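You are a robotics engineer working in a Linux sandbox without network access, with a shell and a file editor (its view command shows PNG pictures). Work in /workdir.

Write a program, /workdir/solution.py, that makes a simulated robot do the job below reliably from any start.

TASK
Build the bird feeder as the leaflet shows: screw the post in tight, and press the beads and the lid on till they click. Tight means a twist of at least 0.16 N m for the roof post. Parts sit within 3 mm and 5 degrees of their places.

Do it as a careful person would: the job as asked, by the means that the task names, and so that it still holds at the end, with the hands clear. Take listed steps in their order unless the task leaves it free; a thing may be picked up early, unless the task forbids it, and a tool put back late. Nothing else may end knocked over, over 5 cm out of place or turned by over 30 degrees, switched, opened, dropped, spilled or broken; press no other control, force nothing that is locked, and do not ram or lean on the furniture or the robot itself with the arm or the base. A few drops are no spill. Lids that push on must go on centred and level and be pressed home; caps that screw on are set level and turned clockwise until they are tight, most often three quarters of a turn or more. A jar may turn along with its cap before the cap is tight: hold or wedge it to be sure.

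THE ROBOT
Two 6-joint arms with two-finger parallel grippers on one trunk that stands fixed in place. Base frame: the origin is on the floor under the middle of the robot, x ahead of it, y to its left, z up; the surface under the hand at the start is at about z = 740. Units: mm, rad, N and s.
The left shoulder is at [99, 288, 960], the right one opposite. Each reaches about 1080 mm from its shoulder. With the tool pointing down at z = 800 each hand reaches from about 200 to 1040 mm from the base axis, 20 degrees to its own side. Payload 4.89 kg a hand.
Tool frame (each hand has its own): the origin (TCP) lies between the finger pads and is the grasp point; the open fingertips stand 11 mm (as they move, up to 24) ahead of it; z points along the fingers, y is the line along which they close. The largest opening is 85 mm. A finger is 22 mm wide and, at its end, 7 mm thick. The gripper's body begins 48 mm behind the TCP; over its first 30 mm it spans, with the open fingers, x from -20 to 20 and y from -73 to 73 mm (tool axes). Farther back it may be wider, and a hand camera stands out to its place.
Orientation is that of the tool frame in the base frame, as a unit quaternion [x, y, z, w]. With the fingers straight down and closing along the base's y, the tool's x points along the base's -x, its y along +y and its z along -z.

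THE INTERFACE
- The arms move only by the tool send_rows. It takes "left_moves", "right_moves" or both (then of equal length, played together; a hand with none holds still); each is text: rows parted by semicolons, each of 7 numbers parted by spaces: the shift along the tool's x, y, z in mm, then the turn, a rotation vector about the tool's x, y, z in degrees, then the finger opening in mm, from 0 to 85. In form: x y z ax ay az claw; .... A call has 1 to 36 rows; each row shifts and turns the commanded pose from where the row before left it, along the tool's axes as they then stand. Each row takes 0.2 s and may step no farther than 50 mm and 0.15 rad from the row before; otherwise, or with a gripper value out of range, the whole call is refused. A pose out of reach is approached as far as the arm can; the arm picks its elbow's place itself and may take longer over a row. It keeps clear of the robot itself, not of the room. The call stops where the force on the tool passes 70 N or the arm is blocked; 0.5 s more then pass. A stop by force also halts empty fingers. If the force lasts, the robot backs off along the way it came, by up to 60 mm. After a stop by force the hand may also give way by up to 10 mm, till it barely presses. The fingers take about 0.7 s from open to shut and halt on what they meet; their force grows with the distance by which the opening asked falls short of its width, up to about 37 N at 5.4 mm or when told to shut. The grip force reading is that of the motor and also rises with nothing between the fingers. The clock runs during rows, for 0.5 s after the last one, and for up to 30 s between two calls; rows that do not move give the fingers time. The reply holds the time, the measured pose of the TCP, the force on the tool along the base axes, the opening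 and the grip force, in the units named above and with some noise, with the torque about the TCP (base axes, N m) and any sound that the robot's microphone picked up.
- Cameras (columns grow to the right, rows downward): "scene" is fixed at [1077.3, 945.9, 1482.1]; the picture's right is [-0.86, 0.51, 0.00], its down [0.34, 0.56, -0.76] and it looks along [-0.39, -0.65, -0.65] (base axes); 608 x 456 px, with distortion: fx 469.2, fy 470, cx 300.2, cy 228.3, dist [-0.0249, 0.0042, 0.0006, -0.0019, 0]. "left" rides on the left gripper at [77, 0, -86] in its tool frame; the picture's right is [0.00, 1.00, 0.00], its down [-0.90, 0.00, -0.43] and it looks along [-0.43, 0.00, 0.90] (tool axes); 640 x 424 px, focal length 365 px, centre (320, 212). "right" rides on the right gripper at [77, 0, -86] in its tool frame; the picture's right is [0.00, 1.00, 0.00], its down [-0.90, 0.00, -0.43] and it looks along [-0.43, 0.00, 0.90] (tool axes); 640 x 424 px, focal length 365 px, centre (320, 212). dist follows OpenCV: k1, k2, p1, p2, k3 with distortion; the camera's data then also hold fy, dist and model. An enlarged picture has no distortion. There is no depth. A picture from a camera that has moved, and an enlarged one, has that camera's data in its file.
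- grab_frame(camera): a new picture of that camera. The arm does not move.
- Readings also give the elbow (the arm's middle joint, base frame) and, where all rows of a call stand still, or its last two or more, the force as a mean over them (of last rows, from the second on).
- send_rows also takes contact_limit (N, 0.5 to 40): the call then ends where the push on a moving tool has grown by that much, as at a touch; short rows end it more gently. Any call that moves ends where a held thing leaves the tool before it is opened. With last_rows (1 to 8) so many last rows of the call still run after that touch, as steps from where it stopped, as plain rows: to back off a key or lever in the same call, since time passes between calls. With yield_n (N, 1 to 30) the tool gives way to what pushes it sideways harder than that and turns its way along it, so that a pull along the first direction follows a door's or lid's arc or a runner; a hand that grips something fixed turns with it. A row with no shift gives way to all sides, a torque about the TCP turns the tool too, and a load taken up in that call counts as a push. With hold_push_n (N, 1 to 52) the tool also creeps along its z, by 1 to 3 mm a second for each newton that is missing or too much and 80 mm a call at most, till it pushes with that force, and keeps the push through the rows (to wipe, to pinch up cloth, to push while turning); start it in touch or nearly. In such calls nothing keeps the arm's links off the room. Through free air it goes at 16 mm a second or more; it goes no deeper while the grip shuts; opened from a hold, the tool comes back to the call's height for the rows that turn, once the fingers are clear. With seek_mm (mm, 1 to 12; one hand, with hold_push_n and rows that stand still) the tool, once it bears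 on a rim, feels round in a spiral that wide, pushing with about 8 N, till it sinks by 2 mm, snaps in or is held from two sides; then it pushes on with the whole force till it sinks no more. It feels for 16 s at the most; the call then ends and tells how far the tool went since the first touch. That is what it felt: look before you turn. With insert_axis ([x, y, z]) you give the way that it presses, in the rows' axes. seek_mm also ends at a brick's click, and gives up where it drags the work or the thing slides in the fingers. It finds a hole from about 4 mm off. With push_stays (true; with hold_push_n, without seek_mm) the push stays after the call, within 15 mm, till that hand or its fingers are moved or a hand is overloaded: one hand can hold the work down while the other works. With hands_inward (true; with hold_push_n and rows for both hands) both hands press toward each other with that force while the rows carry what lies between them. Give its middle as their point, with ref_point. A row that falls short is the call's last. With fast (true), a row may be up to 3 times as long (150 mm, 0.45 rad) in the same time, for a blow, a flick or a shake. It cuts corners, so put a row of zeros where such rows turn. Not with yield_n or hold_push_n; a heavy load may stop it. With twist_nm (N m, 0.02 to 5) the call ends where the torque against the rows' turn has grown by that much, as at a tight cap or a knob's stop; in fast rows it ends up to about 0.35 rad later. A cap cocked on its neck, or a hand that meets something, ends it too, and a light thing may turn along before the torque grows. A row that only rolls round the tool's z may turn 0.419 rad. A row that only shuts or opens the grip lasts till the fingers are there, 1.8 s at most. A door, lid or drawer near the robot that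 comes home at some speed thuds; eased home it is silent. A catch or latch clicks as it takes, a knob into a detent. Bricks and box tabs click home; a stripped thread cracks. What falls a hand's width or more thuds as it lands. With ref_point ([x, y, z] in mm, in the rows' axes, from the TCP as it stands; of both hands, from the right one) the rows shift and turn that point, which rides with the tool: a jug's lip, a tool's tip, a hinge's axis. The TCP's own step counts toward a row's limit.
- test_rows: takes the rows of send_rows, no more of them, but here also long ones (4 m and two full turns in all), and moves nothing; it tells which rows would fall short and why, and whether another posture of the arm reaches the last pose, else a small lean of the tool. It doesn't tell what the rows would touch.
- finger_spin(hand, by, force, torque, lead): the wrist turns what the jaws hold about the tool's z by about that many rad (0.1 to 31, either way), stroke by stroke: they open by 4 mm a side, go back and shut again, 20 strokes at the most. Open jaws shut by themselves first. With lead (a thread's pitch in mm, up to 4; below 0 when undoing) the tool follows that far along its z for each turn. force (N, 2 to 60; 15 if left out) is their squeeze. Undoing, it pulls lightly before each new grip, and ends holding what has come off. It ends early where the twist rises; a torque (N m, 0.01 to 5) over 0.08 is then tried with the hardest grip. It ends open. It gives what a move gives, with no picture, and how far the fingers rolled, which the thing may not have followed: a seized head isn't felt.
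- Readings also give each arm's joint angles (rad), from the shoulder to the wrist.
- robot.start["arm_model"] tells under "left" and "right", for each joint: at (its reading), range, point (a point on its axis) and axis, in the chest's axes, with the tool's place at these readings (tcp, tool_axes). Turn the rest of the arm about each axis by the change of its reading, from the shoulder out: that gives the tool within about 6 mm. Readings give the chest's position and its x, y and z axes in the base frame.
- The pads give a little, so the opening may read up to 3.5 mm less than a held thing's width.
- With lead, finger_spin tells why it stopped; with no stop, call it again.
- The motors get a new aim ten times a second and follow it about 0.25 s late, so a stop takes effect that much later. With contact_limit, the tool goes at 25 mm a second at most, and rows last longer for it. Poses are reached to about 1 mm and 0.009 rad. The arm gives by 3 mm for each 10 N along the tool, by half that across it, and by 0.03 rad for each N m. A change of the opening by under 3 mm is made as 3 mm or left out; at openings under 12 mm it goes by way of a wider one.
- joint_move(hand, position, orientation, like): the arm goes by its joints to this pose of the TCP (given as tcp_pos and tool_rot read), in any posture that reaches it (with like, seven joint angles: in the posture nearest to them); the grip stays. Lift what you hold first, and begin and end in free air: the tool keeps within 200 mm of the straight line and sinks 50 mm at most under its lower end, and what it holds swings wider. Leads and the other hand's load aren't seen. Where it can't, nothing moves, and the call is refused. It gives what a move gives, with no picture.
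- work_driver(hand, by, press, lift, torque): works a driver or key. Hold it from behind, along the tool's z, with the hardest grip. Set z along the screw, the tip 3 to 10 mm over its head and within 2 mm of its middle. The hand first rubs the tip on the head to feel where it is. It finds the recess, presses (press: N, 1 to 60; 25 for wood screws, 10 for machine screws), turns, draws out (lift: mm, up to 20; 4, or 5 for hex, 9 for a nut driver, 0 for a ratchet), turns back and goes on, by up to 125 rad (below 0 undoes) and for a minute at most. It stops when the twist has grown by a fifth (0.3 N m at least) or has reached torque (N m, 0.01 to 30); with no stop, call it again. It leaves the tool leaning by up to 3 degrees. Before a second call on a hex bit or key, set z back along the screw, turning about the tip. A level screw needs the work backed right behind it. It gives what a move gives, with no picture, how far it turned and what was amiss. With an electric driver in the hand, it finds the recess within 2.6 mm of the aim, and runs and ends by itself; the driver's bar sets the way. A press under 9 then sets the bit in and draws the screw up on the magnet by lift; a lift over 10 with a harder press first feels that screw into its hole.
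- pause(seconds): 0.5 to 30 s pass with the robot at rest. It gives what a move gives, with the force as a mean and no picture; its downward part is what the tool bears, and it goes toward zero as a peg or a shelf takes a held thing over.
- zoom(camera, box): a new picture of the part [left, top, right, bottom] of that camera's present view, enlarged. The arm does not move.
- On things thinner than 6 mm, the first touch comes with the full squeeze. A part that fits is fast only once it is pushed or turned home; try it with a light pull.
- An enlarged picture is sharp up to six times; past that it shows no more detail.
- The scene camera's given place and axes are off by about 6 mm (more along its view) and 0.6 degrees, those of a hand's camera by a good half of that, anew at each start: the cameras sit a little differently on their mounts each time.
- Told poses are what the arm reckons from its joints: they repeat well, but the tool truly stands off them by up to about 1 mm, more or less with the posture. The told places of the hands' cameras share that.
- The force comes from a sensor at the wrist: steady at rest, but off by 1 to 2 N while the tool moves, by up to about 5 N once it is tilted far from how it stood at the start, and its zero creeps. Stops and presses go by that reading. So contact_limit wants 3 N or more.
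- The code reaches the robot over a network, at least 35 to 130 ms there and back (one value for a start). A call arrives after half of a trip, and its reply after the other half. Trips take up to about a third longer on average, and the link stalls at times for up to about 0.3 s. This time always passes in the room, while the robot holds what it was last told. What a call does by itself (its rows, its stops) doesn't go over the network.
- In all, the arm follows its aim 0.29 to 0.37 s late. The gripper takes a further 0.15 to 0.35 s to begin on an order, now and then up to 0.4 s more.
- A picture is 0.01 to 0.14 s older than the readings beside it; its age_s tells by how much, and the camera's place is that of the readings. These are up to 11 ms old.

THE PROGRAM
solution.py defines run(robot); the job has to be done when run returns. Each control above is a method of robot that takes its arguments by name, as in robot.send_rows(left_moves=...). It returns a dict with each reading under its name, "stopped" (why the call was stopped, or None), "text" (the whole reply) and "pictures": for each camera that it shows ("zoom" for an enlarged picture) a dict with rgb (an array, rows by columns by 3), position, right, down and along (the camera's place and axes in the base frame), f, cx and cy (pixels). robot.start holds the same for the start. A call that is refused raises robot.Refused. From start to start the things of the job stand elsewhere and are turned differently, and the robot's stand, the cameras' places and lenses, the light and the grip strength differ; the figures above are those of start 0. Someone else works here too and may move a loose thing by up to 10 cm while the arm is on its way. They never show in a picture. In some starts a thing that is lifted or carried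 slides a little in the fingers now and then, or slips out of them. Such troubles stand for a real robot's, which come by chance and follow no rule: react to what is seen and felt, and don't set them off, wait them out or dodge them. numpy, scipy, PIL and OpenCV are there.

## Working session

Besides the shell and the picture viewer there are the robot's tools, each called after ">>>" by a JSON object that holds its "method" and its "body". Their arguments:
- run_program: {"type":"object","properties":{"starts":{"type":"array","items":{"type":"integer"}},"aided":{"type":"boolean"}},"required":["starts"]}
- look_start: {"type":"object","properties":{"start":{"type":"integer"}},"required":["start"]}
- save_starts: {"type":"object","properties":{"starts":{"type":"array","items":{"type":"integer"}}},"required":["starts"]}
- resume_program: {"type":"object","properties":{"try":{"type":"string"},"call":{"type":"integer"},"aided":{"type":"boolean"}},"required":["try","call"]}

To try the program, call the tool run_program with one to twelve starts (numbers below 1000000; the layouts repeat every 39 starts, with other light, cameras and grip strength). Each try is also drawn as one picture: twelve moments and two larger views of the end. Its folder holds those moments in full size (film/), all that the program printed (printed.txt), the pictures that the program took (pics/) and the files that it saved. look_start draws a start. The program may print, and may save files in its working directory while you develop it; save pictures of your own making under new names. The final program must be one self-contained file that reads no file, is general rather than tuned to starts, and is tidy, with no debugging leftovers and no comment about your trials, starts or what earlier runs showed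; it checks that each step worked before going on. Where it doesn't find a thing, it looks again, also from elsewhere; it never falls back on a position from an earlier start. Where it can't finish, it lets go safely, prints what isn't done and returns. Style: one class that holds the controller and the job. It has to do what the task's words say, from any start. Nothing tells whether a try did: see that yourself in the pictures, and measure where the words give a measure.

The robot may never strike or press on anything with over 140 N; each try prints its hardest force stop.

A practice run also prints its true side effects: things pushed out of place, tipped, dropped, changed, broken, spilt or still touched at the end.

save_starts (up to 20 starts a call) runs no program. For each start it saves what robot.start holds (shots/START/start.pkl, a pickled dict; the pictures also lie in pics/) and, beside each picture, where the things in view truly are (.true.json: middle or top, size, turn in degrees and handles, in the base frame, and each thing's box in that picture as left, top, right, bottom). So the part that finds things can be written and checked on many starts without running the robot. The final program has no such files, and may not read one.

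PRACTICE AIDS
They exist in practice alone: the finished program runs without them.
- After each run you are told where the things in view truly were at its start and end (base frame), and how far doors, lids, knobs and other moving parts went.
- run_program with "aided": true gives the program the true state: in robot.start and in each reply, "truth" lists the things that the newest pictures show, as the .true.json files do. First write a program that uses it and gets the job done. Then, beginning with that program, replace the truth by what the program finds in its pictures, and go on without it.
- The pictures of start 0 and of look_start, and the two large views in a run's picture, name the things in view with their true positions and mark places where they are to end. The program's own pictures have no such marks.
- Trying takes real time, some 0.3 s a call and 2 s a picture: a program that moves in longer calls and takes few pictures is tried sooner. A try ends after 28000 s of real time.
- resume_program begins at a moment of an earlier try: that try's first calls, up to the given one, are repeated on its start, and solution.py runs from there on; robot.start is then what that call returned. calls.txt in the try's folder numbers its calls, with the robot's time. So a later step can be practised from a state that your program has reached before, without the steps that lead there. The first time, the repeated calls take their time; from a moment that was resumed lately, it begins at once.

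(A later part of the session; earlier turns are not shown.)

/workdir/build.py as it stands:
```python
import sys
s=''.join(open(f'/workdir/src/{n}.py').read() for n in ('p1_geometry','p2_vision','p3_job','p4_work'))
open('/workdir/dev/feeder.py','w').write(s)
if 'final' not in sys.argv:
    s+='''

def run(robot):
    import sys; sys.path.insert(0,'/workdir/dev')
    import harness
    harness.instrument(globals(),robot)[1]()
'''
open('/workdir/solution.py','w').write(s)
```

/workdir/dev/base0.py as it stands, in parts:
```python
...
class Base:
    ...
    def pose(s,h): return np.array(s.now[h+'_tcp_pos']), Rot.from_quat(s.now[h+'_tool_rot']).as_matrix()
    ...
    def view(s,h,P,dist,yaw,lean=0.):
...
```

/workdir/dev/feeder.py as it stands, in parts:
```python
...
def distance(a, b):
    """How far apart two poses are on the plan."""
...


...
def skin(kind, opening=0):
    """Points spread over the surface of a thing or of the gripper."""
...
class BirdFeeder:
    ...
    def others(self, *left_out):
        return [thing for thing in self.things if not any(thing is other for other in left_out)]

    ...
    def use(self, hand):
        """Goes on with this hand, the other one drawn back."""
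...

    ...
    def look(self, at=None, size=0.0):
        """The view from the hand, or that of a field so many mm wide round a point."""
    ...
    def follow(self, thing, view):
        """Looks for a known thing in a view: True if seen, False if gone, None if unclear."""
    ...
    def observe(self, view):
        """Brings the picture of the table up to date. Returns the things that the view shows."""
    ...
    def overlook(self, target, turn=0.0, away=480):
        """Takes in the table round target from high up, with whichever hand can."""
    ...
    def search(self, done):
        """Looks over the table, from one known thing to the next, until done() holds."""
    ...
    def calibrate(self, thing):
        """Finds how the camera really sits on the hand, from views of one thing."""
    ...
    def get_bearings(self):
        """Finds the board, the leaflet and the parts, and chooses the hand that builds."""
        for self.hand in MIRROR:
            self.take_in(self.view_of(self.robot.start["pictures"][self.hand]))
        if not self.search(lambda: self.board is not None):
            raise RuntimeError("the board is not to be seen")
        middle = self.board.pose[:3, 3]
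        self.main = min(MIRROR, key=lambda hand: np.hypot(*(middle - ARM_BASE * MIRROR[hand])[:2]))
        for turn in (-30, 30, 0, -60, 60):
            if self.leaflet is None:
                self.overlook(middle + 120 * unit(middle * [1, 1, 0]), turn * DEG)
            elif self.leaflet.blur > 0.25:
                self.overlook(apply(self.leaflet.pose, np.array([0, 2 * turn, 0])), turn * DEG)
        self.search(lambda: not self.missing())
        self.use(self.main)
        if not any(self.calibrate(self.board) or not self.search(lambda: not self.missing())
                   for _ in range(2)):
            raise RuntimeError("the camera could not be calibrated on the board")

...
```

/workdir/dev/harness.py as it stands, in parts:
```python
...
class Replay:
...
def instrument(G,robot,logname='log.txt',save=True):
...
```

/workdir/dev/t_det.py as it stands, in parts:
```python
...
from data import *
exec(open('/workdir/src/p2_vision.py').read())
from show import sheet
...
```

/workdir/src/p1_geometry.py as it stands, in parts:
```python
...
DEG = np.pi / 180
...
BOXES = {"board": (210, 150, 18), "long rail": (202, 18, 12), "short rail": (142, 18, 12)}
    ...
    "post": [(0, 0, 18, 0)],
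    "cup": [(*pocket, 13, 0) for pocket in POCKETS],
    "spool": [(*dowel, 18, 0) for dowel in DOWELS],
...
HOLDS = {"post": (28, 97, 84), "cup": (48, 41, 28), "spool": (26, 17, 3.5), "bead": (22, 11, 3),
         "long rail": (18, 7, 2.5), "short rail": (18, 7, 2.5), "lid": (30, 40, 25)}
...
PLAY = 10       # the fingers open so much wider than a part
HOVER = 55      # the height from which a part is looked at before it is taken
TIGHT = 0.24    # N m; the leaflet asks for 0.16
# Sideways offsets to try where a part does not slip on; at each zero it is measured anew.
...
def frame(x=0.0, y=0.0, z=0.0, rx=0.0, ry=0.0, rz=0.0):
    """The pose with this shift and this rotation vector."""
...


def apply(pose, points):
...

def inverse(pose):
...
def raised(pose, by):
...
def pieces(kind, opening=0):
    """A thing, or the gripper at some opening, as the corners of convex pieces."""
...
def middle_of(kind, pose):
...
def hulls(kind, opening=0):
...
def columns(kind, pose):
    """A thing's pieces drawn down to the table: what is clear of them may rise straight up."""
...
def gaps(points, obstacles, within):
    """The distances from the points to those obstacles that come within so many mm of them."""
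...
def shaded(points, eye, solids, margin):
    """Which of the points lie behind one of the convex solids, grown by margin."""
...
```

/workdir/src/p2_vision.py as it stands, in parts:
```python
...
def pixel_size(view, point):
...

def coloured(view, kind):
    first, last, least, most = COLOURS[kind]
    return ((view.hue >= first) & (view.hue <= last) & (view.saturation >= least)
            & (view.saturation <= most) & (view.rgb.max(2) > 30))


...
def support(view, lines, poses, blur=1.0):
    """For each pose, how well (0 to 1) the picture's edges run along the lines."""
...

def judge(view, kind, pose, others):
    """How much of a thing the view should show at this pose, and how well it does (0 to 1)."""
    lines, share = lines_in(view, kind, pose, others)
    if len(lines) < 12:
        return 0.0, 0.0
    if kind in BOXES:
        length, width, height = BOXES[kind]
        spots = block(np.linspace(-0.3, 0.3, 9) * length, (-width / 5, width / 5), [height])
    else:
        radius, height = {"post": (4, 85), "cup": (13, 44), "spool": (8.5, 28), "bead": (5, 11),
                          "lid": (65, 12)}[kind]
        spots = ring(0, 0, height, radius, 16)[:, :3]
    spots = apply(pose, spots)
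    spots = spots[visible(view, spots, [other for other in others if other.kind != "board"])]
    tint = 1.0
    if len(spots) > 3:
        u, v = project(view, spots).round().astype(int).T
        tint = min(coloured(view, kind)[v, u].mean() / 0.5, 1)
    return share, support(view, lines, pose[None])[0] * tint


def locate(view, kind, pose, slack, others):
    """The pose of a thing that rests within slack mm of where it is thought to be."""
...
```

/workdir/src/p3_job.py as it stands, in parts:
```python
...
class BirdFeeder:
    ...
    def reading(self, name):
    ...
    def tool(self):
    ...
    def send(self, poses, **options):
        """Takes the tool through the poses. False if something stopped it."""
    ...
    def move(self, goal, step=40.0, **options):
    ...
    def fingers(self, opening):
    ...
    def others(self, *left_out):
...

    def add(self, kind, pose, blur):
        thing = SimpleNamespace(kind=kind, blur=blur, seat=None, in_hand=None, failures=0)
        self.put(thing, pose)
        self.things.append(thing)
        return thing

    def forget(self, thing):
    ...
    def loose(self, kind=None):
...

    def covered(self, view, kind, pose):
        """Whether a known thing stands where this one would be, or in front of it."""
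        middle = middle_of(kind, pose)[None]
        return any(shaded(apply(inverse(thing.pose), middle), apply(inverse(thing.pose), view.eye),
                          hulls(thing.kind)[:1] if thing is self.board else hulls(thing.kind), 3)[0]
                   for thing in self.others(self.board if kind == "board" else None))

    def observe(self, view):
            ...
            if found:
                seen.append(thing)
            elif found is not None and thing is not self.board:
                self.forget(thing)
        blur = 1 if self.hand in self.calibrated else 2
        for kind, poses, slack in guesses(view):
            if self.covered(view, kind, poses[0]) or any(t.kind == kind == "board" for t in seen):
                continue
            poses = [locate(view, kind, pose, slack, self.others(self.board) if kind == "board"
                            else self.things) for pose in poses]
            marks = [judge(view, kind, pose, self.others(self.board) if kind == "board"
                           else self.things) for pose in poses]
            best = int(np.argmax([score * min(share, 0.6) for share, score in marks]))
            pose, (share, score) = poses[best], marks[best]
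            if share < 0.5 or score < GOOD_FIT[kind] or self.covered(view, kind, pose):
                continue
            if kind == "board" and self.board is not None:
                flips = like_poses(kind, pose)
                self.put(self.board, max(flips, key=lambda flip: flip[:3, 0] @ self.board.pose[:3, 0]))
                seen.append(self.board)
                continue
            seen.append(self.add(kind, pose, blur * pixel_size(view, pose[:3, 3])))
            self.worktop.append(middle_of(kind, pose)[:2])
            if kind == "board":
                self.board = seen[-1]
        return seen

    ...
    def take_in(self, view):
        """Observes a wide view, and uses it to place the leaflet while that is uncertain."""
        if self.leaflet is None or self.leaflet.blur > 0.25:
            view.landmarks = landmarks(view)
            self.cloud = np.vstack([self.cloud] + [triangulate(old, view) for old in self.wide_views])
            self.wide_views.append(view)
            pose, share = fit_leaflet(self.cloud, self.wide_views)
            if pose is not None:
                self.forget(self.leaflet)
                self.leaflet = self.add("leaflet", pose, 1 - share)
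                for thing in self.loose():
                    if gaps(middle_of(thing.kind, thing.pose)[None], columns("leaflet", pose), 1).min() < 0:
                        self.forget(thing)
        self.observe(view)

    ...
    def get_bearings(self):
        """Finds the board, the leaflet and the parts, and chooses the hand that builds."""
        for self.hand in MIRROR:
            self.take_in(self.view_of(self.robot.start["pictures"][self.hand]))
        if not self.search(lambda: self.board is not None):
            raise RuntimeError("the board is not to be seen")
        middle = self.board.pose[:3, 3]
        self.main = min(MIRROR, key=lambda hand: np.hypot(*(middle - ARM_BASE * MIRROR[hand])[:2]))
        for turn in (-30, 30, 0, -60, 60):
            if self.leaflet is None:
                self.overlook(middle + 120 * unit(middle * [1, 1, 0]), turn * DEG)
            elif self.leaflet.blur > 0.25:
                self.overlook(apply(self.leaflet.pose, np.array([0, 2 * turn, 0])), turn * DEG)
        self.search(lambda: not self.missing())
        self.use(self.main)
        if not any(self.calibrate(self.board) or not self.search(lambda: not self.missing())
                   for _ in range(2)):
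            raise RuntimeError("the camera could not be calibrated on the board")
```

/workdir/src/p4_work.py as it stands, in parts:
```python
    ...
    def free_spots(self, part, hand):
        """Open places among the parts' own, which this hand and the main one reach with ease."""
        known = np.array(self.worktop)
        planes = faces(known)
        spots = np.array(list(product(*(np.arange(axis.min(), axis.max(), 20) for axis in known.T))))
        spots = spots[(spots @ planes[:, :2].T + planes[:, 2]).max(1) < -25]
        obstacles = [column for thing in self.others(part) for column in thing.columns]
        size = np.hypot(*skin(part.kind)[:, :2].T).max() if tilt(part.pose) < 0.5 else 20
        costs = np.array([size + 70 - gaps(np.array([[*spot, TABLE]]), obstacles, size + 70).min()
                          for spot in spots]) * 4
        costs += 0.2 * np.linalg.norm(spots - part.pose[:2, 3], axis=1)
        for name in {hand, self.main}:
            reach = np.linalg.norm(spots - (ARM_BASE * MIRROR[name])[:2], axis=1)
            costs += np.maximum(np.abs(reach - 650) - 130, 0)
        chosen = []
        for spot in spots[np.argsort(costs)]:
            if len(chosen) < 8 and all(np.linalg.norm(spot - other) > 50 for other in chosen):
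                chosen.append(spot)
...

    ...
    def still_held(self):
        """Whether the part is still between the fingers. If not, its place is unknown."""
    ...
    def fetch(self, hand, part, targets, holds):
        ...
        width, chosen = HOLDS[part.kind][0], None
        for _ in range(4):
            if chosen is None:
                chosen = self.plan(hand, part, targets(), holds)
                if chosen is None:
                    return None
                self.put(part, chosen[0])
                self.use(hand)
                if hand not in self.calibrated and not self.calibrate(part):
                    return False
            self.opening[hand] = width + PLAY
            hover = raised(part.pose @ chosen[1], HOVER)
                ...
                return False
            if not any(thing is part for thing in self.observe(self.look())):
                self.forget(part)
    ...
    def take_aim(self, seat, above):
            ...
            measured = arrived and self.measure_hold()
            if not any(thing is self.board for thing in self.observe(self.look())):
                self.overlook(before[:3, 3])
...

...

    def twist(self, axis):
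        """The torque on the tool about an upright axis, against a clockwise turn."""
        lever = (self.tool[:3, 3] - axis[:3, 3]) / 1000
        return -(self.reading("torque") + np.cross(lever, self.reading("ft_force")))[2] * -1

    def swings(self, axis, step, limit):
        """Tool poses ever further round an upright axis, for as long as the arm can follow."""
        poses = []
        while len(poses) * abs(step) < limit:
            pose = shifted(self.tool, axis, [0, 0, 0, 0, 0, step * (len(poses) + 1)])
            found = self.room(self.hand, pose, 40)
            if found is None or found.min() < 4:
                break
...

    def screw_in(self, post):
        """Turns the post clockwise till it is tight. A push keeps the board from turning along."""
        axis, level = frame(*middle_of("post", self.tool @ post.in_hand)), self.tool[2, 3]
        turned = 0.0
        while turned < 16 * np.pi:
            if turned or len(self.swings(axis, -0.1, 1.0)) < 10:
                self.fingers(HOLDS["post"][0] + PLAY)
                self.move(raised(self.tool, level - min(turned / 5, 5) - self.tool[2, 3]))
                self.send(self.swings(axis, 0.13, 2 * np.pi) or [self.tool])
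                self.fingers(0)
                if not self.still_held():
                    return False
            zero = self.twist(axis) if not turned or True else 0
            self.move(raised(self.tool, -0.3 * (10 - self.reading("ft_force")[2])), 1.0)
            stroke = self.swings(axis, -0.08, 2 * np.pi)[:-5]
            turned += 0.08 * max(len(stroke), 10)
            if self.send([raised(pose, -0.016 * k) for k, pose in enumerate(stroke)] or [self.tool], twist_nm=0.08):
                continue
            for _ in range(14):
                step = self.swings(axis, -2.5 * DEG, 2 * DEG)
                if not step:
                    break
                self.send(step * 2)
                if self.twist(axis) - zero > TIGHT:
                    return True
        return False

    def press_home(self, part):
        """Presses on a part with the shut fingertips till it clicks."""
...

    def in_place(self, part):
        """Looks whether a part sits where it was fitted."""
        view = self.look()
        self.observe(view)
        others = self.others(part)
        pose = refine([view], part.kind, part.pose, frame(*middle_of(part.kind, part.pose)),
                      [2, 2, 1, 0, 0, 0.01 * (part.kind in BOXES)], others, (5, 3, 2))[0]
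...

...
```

View /workdir/tmp/a.png

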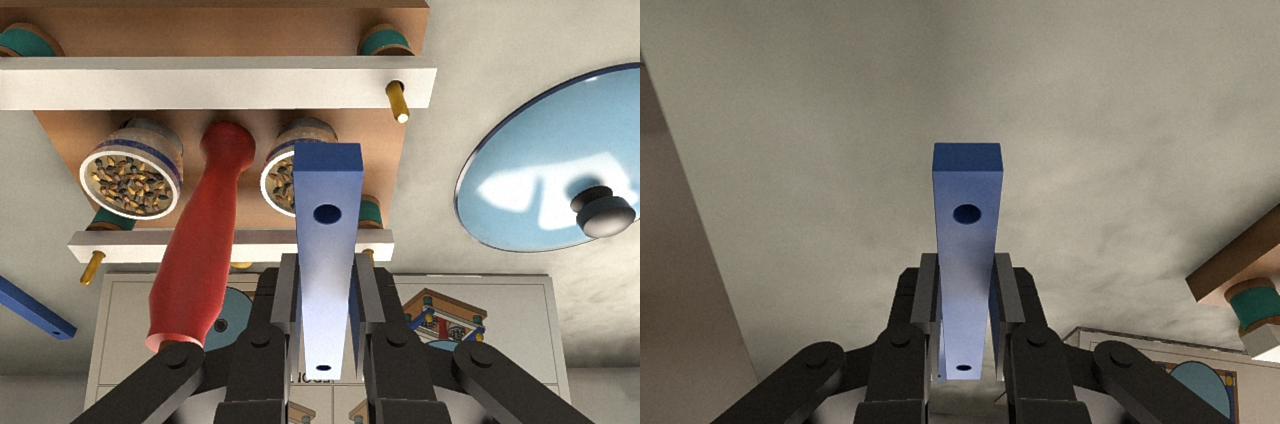

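```bash
cd /workdir && awk '/>screw_in/{p=1} p; /<screw_in/{exit}' runs/015_start17/log.txt | cut -c1-150 | tail -42; cat runs/015_start17/printed.txt | tail -5
```

```text
   #40 l t102 n6  p[751.3, 216.3, 868.4] F[0.9, 0.5, 0.5] T0.0 o38.3 
   #41 l t104 n1  p[751.4, 216.5, 868.7] F[1.2, 1.3, 0.8] T-0.01 o25.7 
   #42 l t105 n4  p[751.5, 216.6, 868.6] F[-0.3, 0.8, 6.5] T-0.03 o25.7 
   #43 l t113 n36 {'twist_nm': 0.08} p[754.9, 216.0, 868.0] F[2.8, 0.0, 4.4] T0.02 o25.7 
   #44 l t120 n32 {'twist_nm': 0.08} p[751.3, 215.1, 867.4] F[0.0, 0.4, 4.1] T0.01 o25.7 
   #45 l t122 n1  p[751.4, 215.0, 867.4] F[0.6, 0.3, -0.5] T-0.02 o38.3 
   #46 l t123 n2  p[751.1, 215.1, 868.7] F[0.6, 0.6, -0.3] T-0.02 o38.3 
   #47 l t131 n36  p[752.6, 218.3, 868.0] F[0.4, 0.2, 0.3] T0.0 o38.3 
   #48 l t133 n6  p[751.6, 217.2, 867.8] F[0.6, 0.2, -0.1] T-0.01 o38.3 
   #49 l t134 n1  p[751.5, 216.7, 867.9] F[0.4, -1.7, 0.2] T0.02 o26.7 
   #50 l t136 n4  p[751.5, 216.8, 867.9] F[-0.5, -2.7, 5.6] T0.02 o26.7 
   #51 l t144 n36 {'twist_nm': 0.08} p[754.5, 216.4, 867.5] F[2.2, -4.4, 4.3] T0.03 o26.5 
   #52 l t151 n32 {'twist_nm': 0.08} p[751.1, 216.3, 866.8] F[-1.1, -2.8, 4.0] T0.01 o26.5 
   #53 l t152 n1  p[751.0, 216.4, 866.8] F[0.6, -0.1, -0.4] T-0.01 o38.1 
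   #54 l t154 n2  p[751.0, 216.1, 866.8] F[0.6, 0.0, -0.3] T-0.01 o38.1 
   #55 l t162 n36  p[753.8, 219.2, 867.2] F[0.1, 0.6, 0.2] T-0.02 o38.1 
   #56 l t163 n5  p[752.1, 218.7, 867.1] F[0.3, -0.2, -0.2] T-0.01 o38.1 
   #57 l t165 n1  p[751.9, 218.2, 867.4] F[-0.5, -2.6, 1.1] T-0.03 o26.5 
   #58 l t166 n4  p[752.0, 218.2, 867.4] F[-0.9, -2.8, 6.4] T-0.04 o26.5 
   #59 l t178 n36 {'twist_nm': 0.08} p[754.5, 217.0, 866.7] F[-0.9, 1.9, 3.8] T0.02 o26.5 
   #60 l t184 n31 {'twist_nm': 0.08} p[752.1, 216.8, 866.1] F[1.3, -2.8, 3.4] T0.02 o26.5 
   #61 l t186 n1  p[752.1, 216.9, 866.1] F[0.1, -0.1, -0.1] T-0.01 o38.1 
   #62 l t187 n2  p[751.0, 216.9, 866.0] F[0.2, -0.2, -0.3] T-0.01 o38.1 
   #63 l t195 n36  p[754.4, 218.9, 866.4] F[0.3, 0.0, 0.0] T-0.02 o38.1 
   #64 l t197 n6  p[752.6, 218.5, 866.1] F[0.6, 0.1, -0.3] T-0.03 o38.1 
   #65 l t199 n1  p[752.4, 218.4, 866.3] F[0.3, -0.8, 0.3] T-0.01 o27.5 
   #66 l t200 n4  p[752.5, 218.4, 866.3] F[-0.9, -0.1, 6.1] T0.01 o27.5 
   #67 l t208 n36 {'twist_nm': 0.08} p[755.3, 215.4, 865.8] F[2.5, 4.4, 5.7] T0.0 o27.5 
   #68 l t215 n32 {'twist_nm': 0.08} p[750.7, 215.4, 865.2] F[1.4, -5.4, 4.7] T0.01 o27.5 
   #69 l t218 n1  p[750.8, 215.3, 865.2] F[0.2, -0.4, 0.4] T-0.02 o38.3 
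   #70 l t219 n2  p[751.2, 217.3, 864.4] F[0.6, -0.1, 0.2] T-0.02 o38.3 
   #71 l t227 n36  p[753.7, 219.1, 864.6] F[0.8, 0.5, 0.0] T0.0 o38.3 
   #72 l t228 n5  p[751.8, 218.9, 864.2] F[0.0, 0.2, -0.3] T-0.02 o38.3 
   #73 l t230 n1  p[751.7, 218.1, 864.7] F[-0.6, -2.7, 0.7] T-0.03 o27.3 
   #74 l t232 n4  p[751.7, 218.0, 864.7] F[-1.4, -0.8, 6.2] T-0.05 o26.7 
   #75 l t234 n36 {'twist_nm': 0.08} p[752.2, 218.5, 864.6] F[-0.1, -1.0, 0.2] T-0.14 o26.7 stopped in row 8 (left hand): the torque grew by the amoun
   #76 l t235 n2  p[752.2, 218.5, 864.6] F[0.1, -0.4, 0.1] T0.11 o26.7 
   #77 l t236 n2  p[752.2, 218.5, 864.6] F[0.6, -0.5, -0.1] T0.13 o26.7 
   #78 l t237 n2  p[752.2, 218.6, 864.6] F[0.6, -0.1, -0.4] T0.18 o26.7 
   #79 l t238 n2  p[752.1, 218.6, 864.5] F[1.0, -0.1, -0.1] T0.21 o26.7 
   #80 l t239 n2  p[752.2, 218.6, 864.5] F[1.0, 0.2, 0.0] T0.22 o27.3 
  <screw_in True  (0.5s)
Stopped: a short rail could not be fitted. Not fitted: short rail, bead, lid.
```

```bash
cd /workdir && python3 - <<'E'
import re
def sub(f,a,b,n=1):
    s=open(f).read(); assert s.count(a)>=1,(f,a); open(f,'w').write(s.replace(a,b) if n==0 else s.replace(a,b,n))
sub('src/p1_geometry.py','(*pocket, 13, 0)','(*pocket, 11, 0)')
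sub('src/p2_vision.py','''def judge(view, kind, pose, others):
    """How much of a thing the view should show at this pose, and how well it does (0 to 1)."""''','''def judge(view, kind, pose, others, colour=0.25):
    """How much of a thing the view should show at this pose, and how well it does (0 to 1).
    A wrong colour costs this share of the score; glare can wash it out."""''')
sub('src/p2_vision.py','return share, support(view, lines, pose[None])[0] * tint','return share, support(view, lines, pose[None])[0] * (1 - colour * (1 - tint))')
sub('src/p3_job.py','''            poses = [locate(view, kind, pose, slack, self.others(self.board) if kind == "board"
                            else self.things) for pose in poses]
            marks = [judge(view, kind, pose, self.others(self.board) if kind == "board"
                           else self.things) for pose in poses]
''','''            others = self.others(self.board if kind == "board" else None)
            poses = [locate(view, kind, pose, slack, others) for pose in poses]
            marks = [judge(view, kind, pose, others, 1.0) for pose in poses]
''')
sub('src/p3_job.py','''    def add(self, kind, pose, blur):
        thing = SimpleNamespace(kind=kind, blur=blur, seat=None, in_hand=None, failures=0)''','''    def add(self, kind, pose, blur, view):
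        thing = SimpleNamespace(kind=kind, blur=blur, seen_from=view.eye, seat=None, in_hand=None,
                                failures=0)''')
sub('src/p3_job.py','blur * pixel_size(view, pose[:3, 3])))','blur * pixel_size(view, pose[:3, 3]), view))')
sub('src/p3_job.py','''                self.leaflet = self.add("leaflet", pose, 1 - share)
                for thing in self.loose():
                    if gaps(middle_of(thing.kind, thing.pose)[None], columns("leaflet", pose), 1).min() < 0:
                        self.forget(thing)
''','''                self.leaflet = self.add("leaflet", pose, 1 - share, view)
                for thing in self.loose():
                    if behind(self.leaflet, middle_of(thing.kind, thing.pose), thing.seen_from):
                        self.forget(thing)
''')
sub('src/p3_job.py','''    def covered(self, view, kind, pose):
        """Whether a known thing stands where this one would be, or in front of it."""
        middle = middle_of(kind, pose)[None]
        return any(shaded(apply(inverse(thing.pose), middle), apply(inverse(thing.pose), view.eye),
                          hulls(thing.kind)[:1] if thing is self.board else hulls(thing.kind), 3)[0]
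                   for thing in self.others(self.board if kind == "board" else None))
''','''    def covered(self, view, kind, pose):
        """Whether a known thing stands where this one would be, or in front of it."""
        return any(behind(thing, middle_of(kind, pose), view.eye)
                   for thing in self.others(self.board if kind == "board" else None))
''')
sub('src/p2_vision.py','''def coloured(view, kind):''','''def behind(thing, point, eye):
    """Whether a point lies in a thing or, as seen from eye, behind it."""
    back = inverse(thing.pose)
    solids = hulls(thing.kind)[:1 if thing.kind == "board" else None]
    return shaded(apply(back, point[None]), apply(back, eye), solids, 3)[0]


def coloured(view, kind):''')
sub('src/p3_job.py','''            self.worktop.append(middle_of(kind, pose)[:2])
''','')
sub('src/p3_job.py','''            raise RuntimeError("the camera could not be calibrated on the board")''','''            raise RuntimeError("the camera could not be calibrated on the board")
        self.worktop = np.vstack([apply(thing.pose, pieces(thing.kind)[0])[:, :2] if thing.kind in BOXES
                                  else middle_of(thing.kind, thing.pose)[:2] for thing in self.things])''')
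s=open('src/p4_work.py').read()
a=s.index('    def twist(self, axis):'); b=s.index('    def swings(')
s=s[:a]+'''    def twist(self, axis):
        """The torque on the tool about an upright axis; it grows against a clockwise turn."""
        lever = (self.tool[:3, 3] - axis[:3, 3]) / 1000
        return (self.reading("torque") + np.cross(lever, self.reading("ft_force")))[2]

    def bear_down(self, force):
        for _ in range(3):
            missing = force - self.reading("ft_force")[2]
            if missing > 2:
                self.move(raised(self.tool, -0.35 * missing), 1.0)

'''+s[b:]
a=s.index('    def screw_in(self, post):'); b=s.index('    def press_home(')
s=s[:a]+'''    def screw_in(self, post):
        """Turns the post clockwise till it is tight. A push keeps the board from turning along."""
        axis, level = frame(*middle_of("post", self.tool @ post.in_hand)), self.tool[2, 3]
        turned = 0.0
        while turned < 16 * np.pi:
            self.fingers(HOLDS["post"][0] + PLAY)
            self.move(raised(self.tool, level - min(turned * LEAD, 5) - self.tool[2, 3]))
            self.send(self.swings(axis, 0.13, 2 * np.pi) or [self.tool])
            zero = self.twist(axis)
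            self.fingers(0)
            if not self.still_held():
                return False
            self.bear_down(8)
            stroke = self.swings(axis, -0.08, 2 * np.pi)[:-6] or [self.tool]
            stroke = [raised(pose, -0.08 * LEAD * k) for k, pose in enumerate(stroke)]
            if self.send(stroke, twist_nm=0.08):
                turned += 0.08 * max(len(stroke), 10)
                continue
            turned += 1
            self.bear_down(10)
            for _ in range(14):
                self.send(self.swings(axis, -2.5 * DEG, 2 * DEG) * 2 or [self.tool])
                if self.twist(axis) - zero > TIGHT:
                    return True
        return False

'''+s[b:]
s=s.replace("        known = np.array(self.worktop)\n","        known = self.worktop\n")
open('src/p4_work.py','w').write(s)
sub('src/p1_geometry.py','TIGHT = 0.24    # N m; the leaflet asks for 0.16','TIGHT = 0.26    # N m; the task asks for at least 0.16\nLEAD = 0.2      # how far the post sinks for each radian')
E
python3 build.py; python3 -c "import solution"
```

```text
(no output)
```

```bash
cd /workdir && python3 - <<'E'
s=open('src/p4_work.py').read()
a=s.index('    def screw_in(self, post):'); b=s.index('    def press_home(')
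s=s[:a]+'''    def screw_in(self, post):
        """Turns the post clockwise till it is tight. A push keeps the board from turning along."""
        axis, level = frame(*middle_of("post", self.tool @ post.in_hand)), self.tool[2, 3]
        turned, zero = 0.0, self.twist(axis)
        while turned < 16 * np.pi and self.still_held():
            self.bear_down(8)
            stroke = self.swings(axis, -0.08, 2 * np.pi)[:-6] or [self.tool]
            if self.send([raised(pose, -0.08 * LEAD * k) for k, pose in enumerate(stroke)],
                         twist_nm=0.08):
                turned += 0.08 * max(len(stroke), 10)
            else:
                turned += 1
                self.bear_down(10)
                for _ in range(14):
                    self.send(self.swings(axis, -2.5 * DEG, 2 * DEG) * 2 or [self.tool])
                    if self.twist(axis) - zero > TIGHT:
                        return True
            self.fingers(HOLDS["post"][0] + PLAY)
            self.move(raised(self.tool, level - min(turned * LEAD, 5) - self.tool[2, 3]))
            self.send(self.swings(axis, 0.13, 2 * np.pi) or [self.tool])
            zero = self.twist(axis)
            self.fingers(0)
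        return False

'''+s[b:]
open('src/p4_work.py','w').write(s)
E
python3 build.py; python3 -c "import solution"
```

```text
(no output)
```

>>> {"method": "run_program", "body": {"starts": [17,0,3,14]}}

```text
start 17: the program crashed; ended at 57 s after 23 calls; force stops 0; side effects: none; picture: runs/016_start17/film.png
truly, at the start (base frame, mm): feeder board middle [753.0, 216.0, 780.0], turned -135.0 degrees; seed cup middle [790.0, 393.0, 763.0], turned 124.0 degrees; seed cup middle [852.0, 487.0, 763.0], turned 142.0 degrees; thread spool middle [410.0, 50.0, 754.0], turned -151.0 degrees; thread spool middle [637.0, 280.0, 754.0], turned 9.0 degrees; thread spool middle [464.0, 98.0, 754.0], turned -111.0 degrees; thread spool middle [540.0, 195.0, 754.0], turned -85.0 degrees; long rail middle [645.0, 109.0, 746.0], turned -32.0 degrees; long rail middle [598.0, 66.0, 746.0], turned -46.0 degrees; short rail middle [719.0, -98.0, 746.0], turned 146.0 degrees; short rail middle [552.0, 9.0, 746.0], turned 166.0 degrees; roof post middle [712.0, 432.0, 807.0], turned 171.0 degrees; wooden bead middle [552.0, 261.0, 751.0], turned -52.0 degrees; wooden bead middle [827.0, 127.0, 751.0], turned -33.0 degrees; wooden bead middle [618.0, 353.0, 751.0], turned 162.0 degrees; wooden bead middle [481.0, 241.0, 751.0], turned -179.0 degrees
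truly, at the end (base frame, mm): feeder board middle [753.0, 216.0, 780.0], turned -135.0 degrees; seed cup middle [790.0, 393.0, 763.0], turned 124.0 degrees; thread spool middle [410.0, 50.0, 754.0], turned -151.0 degrees; thread spool middle [637.0, 280.0, 754.0], turned 9.0 degrees; thread spool middle [464.0, 98.0, 754.0], turned -111.0 degrees; long rail middle [645.0, 109.0, 746.0], turned -32.0 degrees; long rail middle [598.0, 66.0, 746.0], turned -46.0 degrees; short rail middle [719.0, -98.0, 746.0], turned 146.0 degrees; short rail middle [552.0, 9.0, 746.0], turned 166.0 degrees; roof post middle [712.0, 432.0, 807.0], turned 171.0 degrees; wooden bead middle [827.0, 127.0, 751.0], turned -33.0 degrees; wooden bead middle [618.0, 353.0, 751.0], turned 162.0 degrees; pot lid middle [954.0, 356.0, 764.0], turned -134.0 degrees; leaflet middle [977.0, 83.0, 873.0], turned -137.0 degrees
Traceback (most recent call last):
  File "solution.py", line 1494, in run
    harness.instrument(globals(),robot)[1]()
    ~~~~~~~~~~~~~~~~~~~~~~~~~~~~~~~~~~~~~~^^
  File "/workdir/dev/harness.py", line 64, in go
    try: job.build()
         ~~~~~~~~~^^
  File "solution.py", line 1475, in build
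    self.get_bearings()
    ~~~~~~~~~~~~~~~~~^^
  File "/workdir/dev/harness.py", line 49, in g
    try: r=m(self,*a,**k)
           ~^^^^^^^^^^^^^
  File "solution.py", line 1109, in get_bearings
    else middle_of(thing.kind, thing.pose)[:2] for thing in self.things])
         ~~~~~~~~~^^^^^^^^^^^^^^^^^^^^^^^^
  File "solution.py", line 256, in middle_of
    return apply(pose, np.array([0, 0, height_of(kind) / 2]))
                                       ~~~~~~~~~^^^^^^
  File "solution.py", line 252, in height_of
    return BOXES[kind][2] if kind in BOXES else PROFILES[kind][0][-1][1]
                                                ~~~~~~~~^^^^^^
KeyError: 'leaflet'

start 0: the program crashed; ended at 69 s after 27 calls; force stops 0; side effects: none; picture: runs/016_start0/film.png
truly, at the start (base frame, mm): feeder board middle [702.0, 127.0, 780.0], turned -167.0 degrees; seed cup middle [770.0, 387.0, 763.0], turned -22.0 degrees; seed cup middle [821.0, 440.0, 763.0], turned -36.0 degrees; thread spool middle [641.0, 292.0, 754.0], turned -41.0 degrees; thread spool middle [516.0, 215.0, 754.0], turned 68.0 degrees; thread spool middle [441.0, 200.0, 754.0], turned 45.0 degrees; thread spool middle [337.0, -18.0, 754.0], turned 114.0 degrees; long rail middle [575.0, -10.0, 746.0], turned -42.0 degrees; long rail middle [468.0, 33.0, 746.0], turned 138.0 degrees; short rail middle [520.0, -86.0, 746.0], turned -44.0 degrees; short rail middle [533.0, -202.0, 746.0], turned 131.0 degrees; roof post middle [894.0, 547.0, 754.0], turned 170.0 degrees; wooden bead middle [666.0, 341.0, 751.0], turned -152.0 degrees; wooden bead middle [598.0, 337.0, 751.0], turned 77.0 degrees; wooden bead middle [728.0, 332.0, 751.0], turned 153.0 degrees; wooden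 bead middle [472.0, 105.0, 751.0], turned 69.0 degrees
truly, at the end (base frame, mm): feeder board middle [702.0, 127.0, 780.0], turned -167.0 degrees; seed cup middle [770.0, 387.0, 763.0], turned -22.0 degrees; seed cup middle [821.0, 440.0, 763.0], turned -36.0 degrees; thread spool middle [641.0, 292.0, 754.0], turned -41.0 degrees; thread spool middle [516.0, 215.0, 754.0], turned 68.0 degrees; thread spool middle [441.0, 200.0, 754.0], turned 45.0 degrees; thread spool middle [337.0, -18.0, 754.0], turned 114.0 degrees; long rail middle [575.0, -10.0, 746.0], turned -42.0 degrees; long rail middle [468.0, 33.0, 746.0], turned 138.0 degrees; short rail middle [520.0, -86.0, 746.0], turned -44.0 degrees; short rail middle [533.0, -202.0, 746.0], turned 131.0 degrees; roof post middle [894.0, 547.0, 754.0], turned 170.0 degrees; wooden bead middle [666.0, 341.0, 751.0], turned -152.0 degrees; wooden bead middle [598.0, 337.0, 751.0], turned 77.0 degrees; wooden bead middle [728.0, 332.0, 751.0], turned 153.0 degrees; wooden bead middle [472.0, 105.0, 751.0], turned 69.0 degrees
Traceback (most recent call last):
  File "solution.py", line 1494, in run
    harness.instrument(globals(),robot)[1]()
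    ~~~~~~~~~~~~~~~~~~~~~~~~~~~~~~~~~~~~~~^^
  File "/workdir/dev/harness.py", line 64, in go
    try: job.build()
         ~~~~~~~~~^^
  File "solution.py", line 1475, in build
    self.get_bearings()
    ~~~~~~~~~~~~~~~~~^^
  File "/workdir/dev/harness.py", line 49, in g
    try: r=m(self,*a,**k)
           ~^^^^^^^^^^^^^
  File "solution.py", line 1109, in get_bearings
    else middle_of(thing.kind, thing.pose)[:2] for thing in self.things])
         ~~~~~~~~~^^^^^^^^^^^^^^^^^^^^^^^^
  File "solution.py", line 256, in middle_of
    return apply(pose, np.array([0, 0, height_of(kind) / 2]))
                                       ~~~~~~~~~^^^^^^
  File "solution.py", line 252, in height_of
    return BOXES[kind][2] if kind in BOXES else PROFILES[kind][0][-1][1]
                                                ~~~~~~~~^^^^^^
KeyError: 'leaflet'

start 3: the program crashed; ended at 60 s after 23 calls; force stops 0; side effects: none; picture: runs/016_start3/film.png
truly, at the start (base frame, mm): feeder board middle [753.0, 216.0, 780.0], turned -135.0 degrees; seed cup middle [962.0, 463.0, 763.0], turned -106.0 degrees; seed cup middle [995.0, 555.0, 763.0], turned -22.0 degrees; thread spool middle [544.0, 293.0, 754.0], turned -56.0 degrees; thread spool middle [491.0, 98.0, 754.0], turned 44.0 degrees; thread spool middle [424.0, 129.0, 754.0], turned -46.0 degrees; thread spool middle [633.0, 314.0, 754.0], turned 84.0 degrees; long rail middle [664.0, 48.0, 746.0], turned -44.0 degrees; long rail middle [679.0, 97.0, 746.0], turned -47.0 degrees; short rail middle [630.0, -15.0, 746.0], turned 140.0 degrees; short rail middle [458.0, 16.0, 746.0], turned -27.0 degrees; roof post middle [865.0, 159.0, 754.0], turned -70.0 degrees; wooden bead middle [953.0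, 307.0, 751.0], turned -32.0 degrees; wooden bead middle [664.0, 348.0, 751.0], turned 39.0 degrees; wooden bead middle [503.0, 202.0, 751.0], turned 88.0 degrees; wooden bead middle [826.0, 437.0, 751.0], turned 72.0 degrees
truly, at the end (base frame, mm): feeder board middle [753.0, 216.0, 780.0], turned -135.0 degrees; seed cup middle [962.0, 463.0, 763.0], turned -106.0 degrees; seed cup middle [995.0, 555.0, 763.0], turned -22.0 degrees; thread spool middle [544.0, 293.0, 754.0], turned -56.0 degrees; thread spool middle [491.0, 98.0, 754.0], turned 44.0 degrees; thread spool middle [424.0, 129.0, 754.0], turned -46.0 degrees; thread spool middle [633.0, 314.0, 754.0], turned 84.0 degrees; long rail middle [664.0, 48.0, 746.0], turned -44.0 degrees; long rail middle [679.0, 97.0, 746.0], turned -47.0 degrees; short rail middle [630.0, -15.0, 746.0], turned 140.0 degrees; short rail middle [458.0, 16.0, 746.0], turned -27.0 degrees; roof post middle [865.0, 159.0, 754.0], turned -70.0 degrees; wooden bead middle [953.0, 307.0, 751.0], turned -32.0 degrees; wooden bead middle [664.0, 348.0, 751.0], turned 39.0 degrees; wooden bead middle [503.0, 202.0, 751.0], turned 88.0 degrees; wooden bead middle [826.0, 437.0, 751.0], turned 72.0 degrees
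Traceback (most recent call last):
  File "solution.py", line 1494, in run
    harness.instrument(globals(),robot)[1]()
    ~~~~~~~~~~~~~~~~~~~~~~~~~~~~~~~~~~~~~~^^
  File "/workdir/dev/harness.py", line 64, in go
    try: job.build()
         ~~~~~~~~~^^
  File "solution.py", line 1475, in build
    self.get_bearings()
    ~~~~~~~~~~~~~~~~~^^
  File "/workdir/dev/harness.py", line 49, in g
    try: r=m(self,*a,**k)
           ~^^^^^^^^^^^^^
  File "solution.py", line 1109, in get_bearings
    else middle_of(thing.kind, thing.pose)[:2] for thing in self.things])
         ~~~~~~~~~^^^^^^^^^^^^^^^^^^^^^^^^
  File "solution.py", line 256, in middle_of
    return apply(pose, np.array([0, 0, height_of(kind) / 2]))
                                       ~~~~~~~~~^^^^^^
  File "solution.py", line 252, in height_of
    return BOXES[kind][2] if kind in BOXES else PROFILES[kind][0][-1][1]
                                                ~~~~~~~~^^^^^^
KeyError: 'leaflet'

start 14: the program ran to its end; ended at 95 s after 38 calls; force stops 0; side effects: none; picture: runs/016_start14/film.png
truly, at the start (base frame, mm): feeder board middle [894.0, -122.0, 780.0], turned -82.0 degrees; seed cup middle [648.0, -12.0, 763.0], turned -177.0 degrees; seed cup middle [695.0, 81.0, 763.0], turned -58.0 degrees; thread spool middle [741.0, -206.0, 754.0], turned -47.0 degrees; thread spool middle [887.0, -462.0, 754.0], turned 120.0 degrees; thread spool middle [740.0, -137.0, 754.0], turned 98.0 degrees; thread spool middle [823.0, -447.0, 754.0], turned 89.0 degrees; long rail middle [661.0, -314.0, 746.0], turned 91.0 degrees; long rail middle [908.0, -338.0, 746.0], turned -7.0 degrees; short rail middle [942.0, -398.0, 746.0], turned -4.0 degrees; short rail middle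 [988.0, -475.0, 746.0], turned -27.0 degrees; roof post middle [742.0, 190.0, 754.0], turned 63.0 degrees; wooden bead middle [783.0, 294.0, 751.0], turned 73.0 degrees; wooden bead middle [734.0, -338.0, 751.0], turned 24.0 degrees; wooden bead middle [769.0, -422.0, 751.0], turned 31.0 degrees; wooden bead middle [688.0, -160.0, 751.0], turned 154.0 degrees
truly, at the end (base frame, mm): feeder board middle [842.0, -129.0, 780.0], turned -82.0 degrees; seed cup middle [648.0, -12.0, 763.0], turned -177.0 degrees; seed cup middle [695.0, 81.0, 763.0], turned -58.0 degrees; thread spool middle [741.0, -206.0, 754.0], turned -47.0 degrees; thread spool middle [887.0, -462.0, 754.0], turned 120.0 degrees; thread spool middle [740.0, -137.0, 754.0], turned 98.0 degrees; thread spool middle [823.0, -447.0, 754.0], turned 89.0 degrees; long rail middle [661.0, -314.0, 746.0], turned 91.0 degrees; long rail middle [908.0, -338.0, 746.0], turned -7.0 degrees; short rail middle [942.0, -398.0, 746.0], turned -4.0 degrees; short rail middle [988.0, -475.0, 746.0], turned -27.0 degrees; roof post middle [742.0, 190.0, 754.0], turned 63.0 degrees; wooden bead middle [783.0, 294.0, 751.0], turned 73.0 degrees; wooden bead middle [734.0, -338.0, 751.0], turned 24.0 degrees; wooden bead middle [769.0, -422.0, 751.0], turned 31.0 degrees; wooden bead middle [688.0, -160.0, 751.0], turned 154.0 degrees
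Stopped: the camera could not be calibrated on the board. Not fitted: post, cup, spool, long rail, short rail, bead, lid.
```

```bash
cd /workdir && cut -c1-170 runs/016_start14/log.txt | grep -v "^ *#.*grab" | head -90
```

```text
>get_bearings
 >add lid <919.6 143.9 740.0 y0.0 t0.0> 2.81 view
 >add post <680.4 220.1 756.1 y-24.1 t88.7> 2.17 view
 >add bead <782.8 297.2 740.0 y0.0 t0.0> 2.49 view
 >add bead <690.1 -155.0 740.0 y0.0 t0.0> 2.27 view
 >add cup <695.8 84.3 740.0 y0.0 t0.0> 2.28 view
 >add cup <649.6 -8.4 740.0 y0.0 t0.0> 2.18 view
 >add spool <741.3 -131.6 740.0 y0.0 t0.0> 2.39 view
 >add spool <742.1 -200.2 740.0 y0.0 t0.0> 2.39 view
 >add short rail <989.4 -476.9 740.0 y-206.5 t0.0> 3.24 view
 >add short rail <942.7 -399.8 740.0 y-184.5 t0.0> 3.13 view
 >add bead <770.5 -423.6 740.0 y0.0 t0.0> 2.72 view
 >add bead <735.5 -339.9 740.0 y0.0 t0.0> 2.64 view
 >add spool <825.4 -449.5 740.0 y0.0 t0.0> 2.85 view
 >add long rail <662.1 -316.3 740.0 y-269.4 t0.0> 2.47 view
 >add long rail <908.8 -339.8 740.0 y-6.8 t0.0> 3.05 view
 >search f
  >overlook [741.87, -208.78, 740.0] 0 480
   >park
    #1 r t6 n12  p[340.2, -419.8, 1120.0] F[0.6, 0.1, 0.6] T0.0 o85.1 
   #2 l t9 n13  p[629.7, -105.0, 1082.3] F[-0.4, 0.4, -0.9] T0.01 o85.1 
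   >add board <896.3 -120.3 740.0 y-261.6 t0.0> 2.79 view
 <search True  (1.7s)
 >overlook [1015.24, -136.3, 740.0] -0.52
  >park
   #4 l t17 n26  p[339.4, 418.6, 1121.3] F[0.1, 0.1, -0.1] T0.03 o85.1 
  #5 r t22 n24  p[867.2, -102.1, 1082.8] F[-0.5, -0.3, 0.4] T0.01 o85.1 
  >forget None
  >add leaflet <1034.6 -87.0 740.0 y0.0 t0.0> 0.66 view
 >overlook [1034.64, -27.01, 740.0] 0.52
  >park
  #7 r t27 n15  p[905.3, -193.0, 1051.0] F[-0.9, 0.1, 0.6] T-0.04 o85.1 
  >forget leaflet<1034.6 -87.0 740.0 y0.0 t0.0>
  >add leaflet <1020.6 -96.3 740.0 y0.0 t0.0> 0.21 view
 >search f
  >overlook [742.65, -135.49, 740.0] 0 480
   >park
   #9 r t32 n14  p[601.4, -195.0, 1083.1] F[-0.2, -0.2, 0.0] T0.0 o85.1 
  >overlook [784.82, 291.45, 740.0] 0 480
   >park
   #11 r t37 n15  p[676.7, 184.6, 1083.9] F[-0.2, -0.8, 0.3] T-0.01 o85.1 
  >overlook [990.59, -476.74, 740.0] 0 480
   >park
   #13 r t43 n22  p[838.2, -467.1, 1079.9] F[-0.5, -0.2, 0.7] T0.0 o85.1 
   >add spool <888.5 -463.9 740.0 y0.0 t0.0> 2.28 view
 <search True  (3.5s)
 >park
 >calibrate board<895.7 -124.5 740.0 y-262.0 t0.0>
  #15 r t48 n16  p[860.7, -137.5, 971.2] F[-0.1, -0.4, 0.2] T-0.01 o85.1 
  #17 r t53 n22  p[897.4, -129.8, 850.0] F[-0.2, -0.5, 0.3] T-0.01 o85.1 
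  #19 r t57 n13  p[824.8, -63.7, 923.0] F[0.1, -1.3, 1.2] T0.05 o85.1 
  #21 r t61 n16  p[898.6, -122.6, 841.4] F[0.1, -0.2, 0.7] T0.0 o85.1 
  #23 r t65 n16  p[879.1, -214.6, 923.2] F[-0.2, 0.7, 0.3] T-0.04 o85.1 
  #25 r t69 n13  p[891.9, -118.0, 849.4] F[0.0, -0.7, 0.3] T0.0 o85.1 
 <calibrate False [0.0, 0.0, 0.0, 0.0, 0.0, 0.0, 0.0]board<895.9 -123.6 740.0 y-261.9 t0.0> (1.1s)
 >search f
 <search True  (0.0s)
 >calibrate board<895.9 -123.6 740.0 y-261.9 t0.0>
  #27 r t74 n22  p[859.7, -136.6, 972.7] F[0.2, -0.1, 0.1] T-0.02 o85.1 
  #29 r t79 n22  p[897.2, -130.7, 850.3] F[-0.5, -0.2, 0.8] T0.0 o85.1 
  #31 r t83 n13  p[824.3, -62.7, 922.6] F[0.0, -0.9, 0.3] T0.03 o85.1 
  #33 r t87 n16  p[898.3, -122.5, 841.2] F[-0.3, -0.4, 0.5] T0.0 o85.1 
  #35 r t91 n16  p[879.4, -215.0, 922.6] F[0.0, 0.8, -0.1] T-0.03 o85.1 
  #37 r t94 n13  p[891.7, -117.3, 850.7] F[0.0, -0.7, 0.3] T0.01 o85.1 
 <calibrate False [0.0, 0.0, 0.0, 0.0, 0.0, 0.0, 0.0]board<895.9 -123.6 740.0 y-261.9 t0.0> (1.1s)
 >search f
 <search True  (0.0s)
>put_away
<put_away None  (0.0s)
END cpu 13
```

```bash
cd /workdir && python3 - <<'E'
def sub(f,a,b,n=1):
    s=open(f).read(); assert s.count(a)>=1,(f,a); open(f,'w').write(s.replace(a,b) if n==0 else s.replace(a,b,n))
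sub('src/p2_vision.py','''def coloured(view, kind):''','''def among(thing, things):
    return any(thing is other for other in things)


def coloured(view, kind):''')
sub('src/p3_job.py','if not any(thing is other for other in left_out)]','if not among(thing, left_out)]')
sub('src/p4_work.py','if not any(thing is part for thing in self.observe(self.look())):','if not among(part, self.observe(self.look())):')
sub('src/p4_work.py','if not any(thing is self.board for thing in self.observe(self.look())):','if not among(self.board, self.observe(self.look())):')
sub('src/p3_job.py','''                view = self.look()
                if self.follow(thing, view):
                    views.append(view)
''','''                view, before = self.look(), thing.pose
                if among(thing, self.observe(view)):
                    views.append(view)
                if distance(before, thing.pose) > 15 or not among(thing, self.things):
                    return False
''')
s=open('src/p3_job.py').read()
a=s.index('        self.search(lambda: not self.missing())\n        self.use(self.main)')
s=s[:a]+'''        for _ in range(4):
            self.search(lambda: not self.missing())
            self.worktop = np.vstack([apply(thing.pose, skin(thing.kind))[:, :2] for thing in self.things
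                                      if thing.kind in BOXES or thing.kind in ("cup", "spool", "bead")])
            self.use(self.main)
            if self.calibrate(self.board):
                return
            self.overlook(self.board.pose[:3, 3])
        raise RuntimeError("the camera could not be calibrated on the board")
'''
open('src/p3_job.py','w').write(s)
E
cat > dev/replay.py <<'E'
import sys; sys.path.insert(0,'/workdir/dev')
import harness
G={}; exec(compile(open('/workdir/dev/feeder.py').read(),'/workdir/dev/feeder.py','exec'),G)
for d in sys.argv[1:]:
    r=harness.Replay(f'/workdir/runs/{d}/calls.pkl')
    job,go=harness.instrument(G,r,'/workdir/tmp/replay.txt',False)
    try: go(); print(d,'ended',r.i)
    except SystemExit as e: print(d,e)
E
python3 build.py; python3 dev/replay.py 016_start17 016_start0 016_start3 016_start14 015_start17
```

```text
016_start17 end of record
016_start0 end of record
016_start3 end of record
016_start14 diverged at 32: grab_frame send_rows
015_start17 diverged at 24: send_rows send_rows
```

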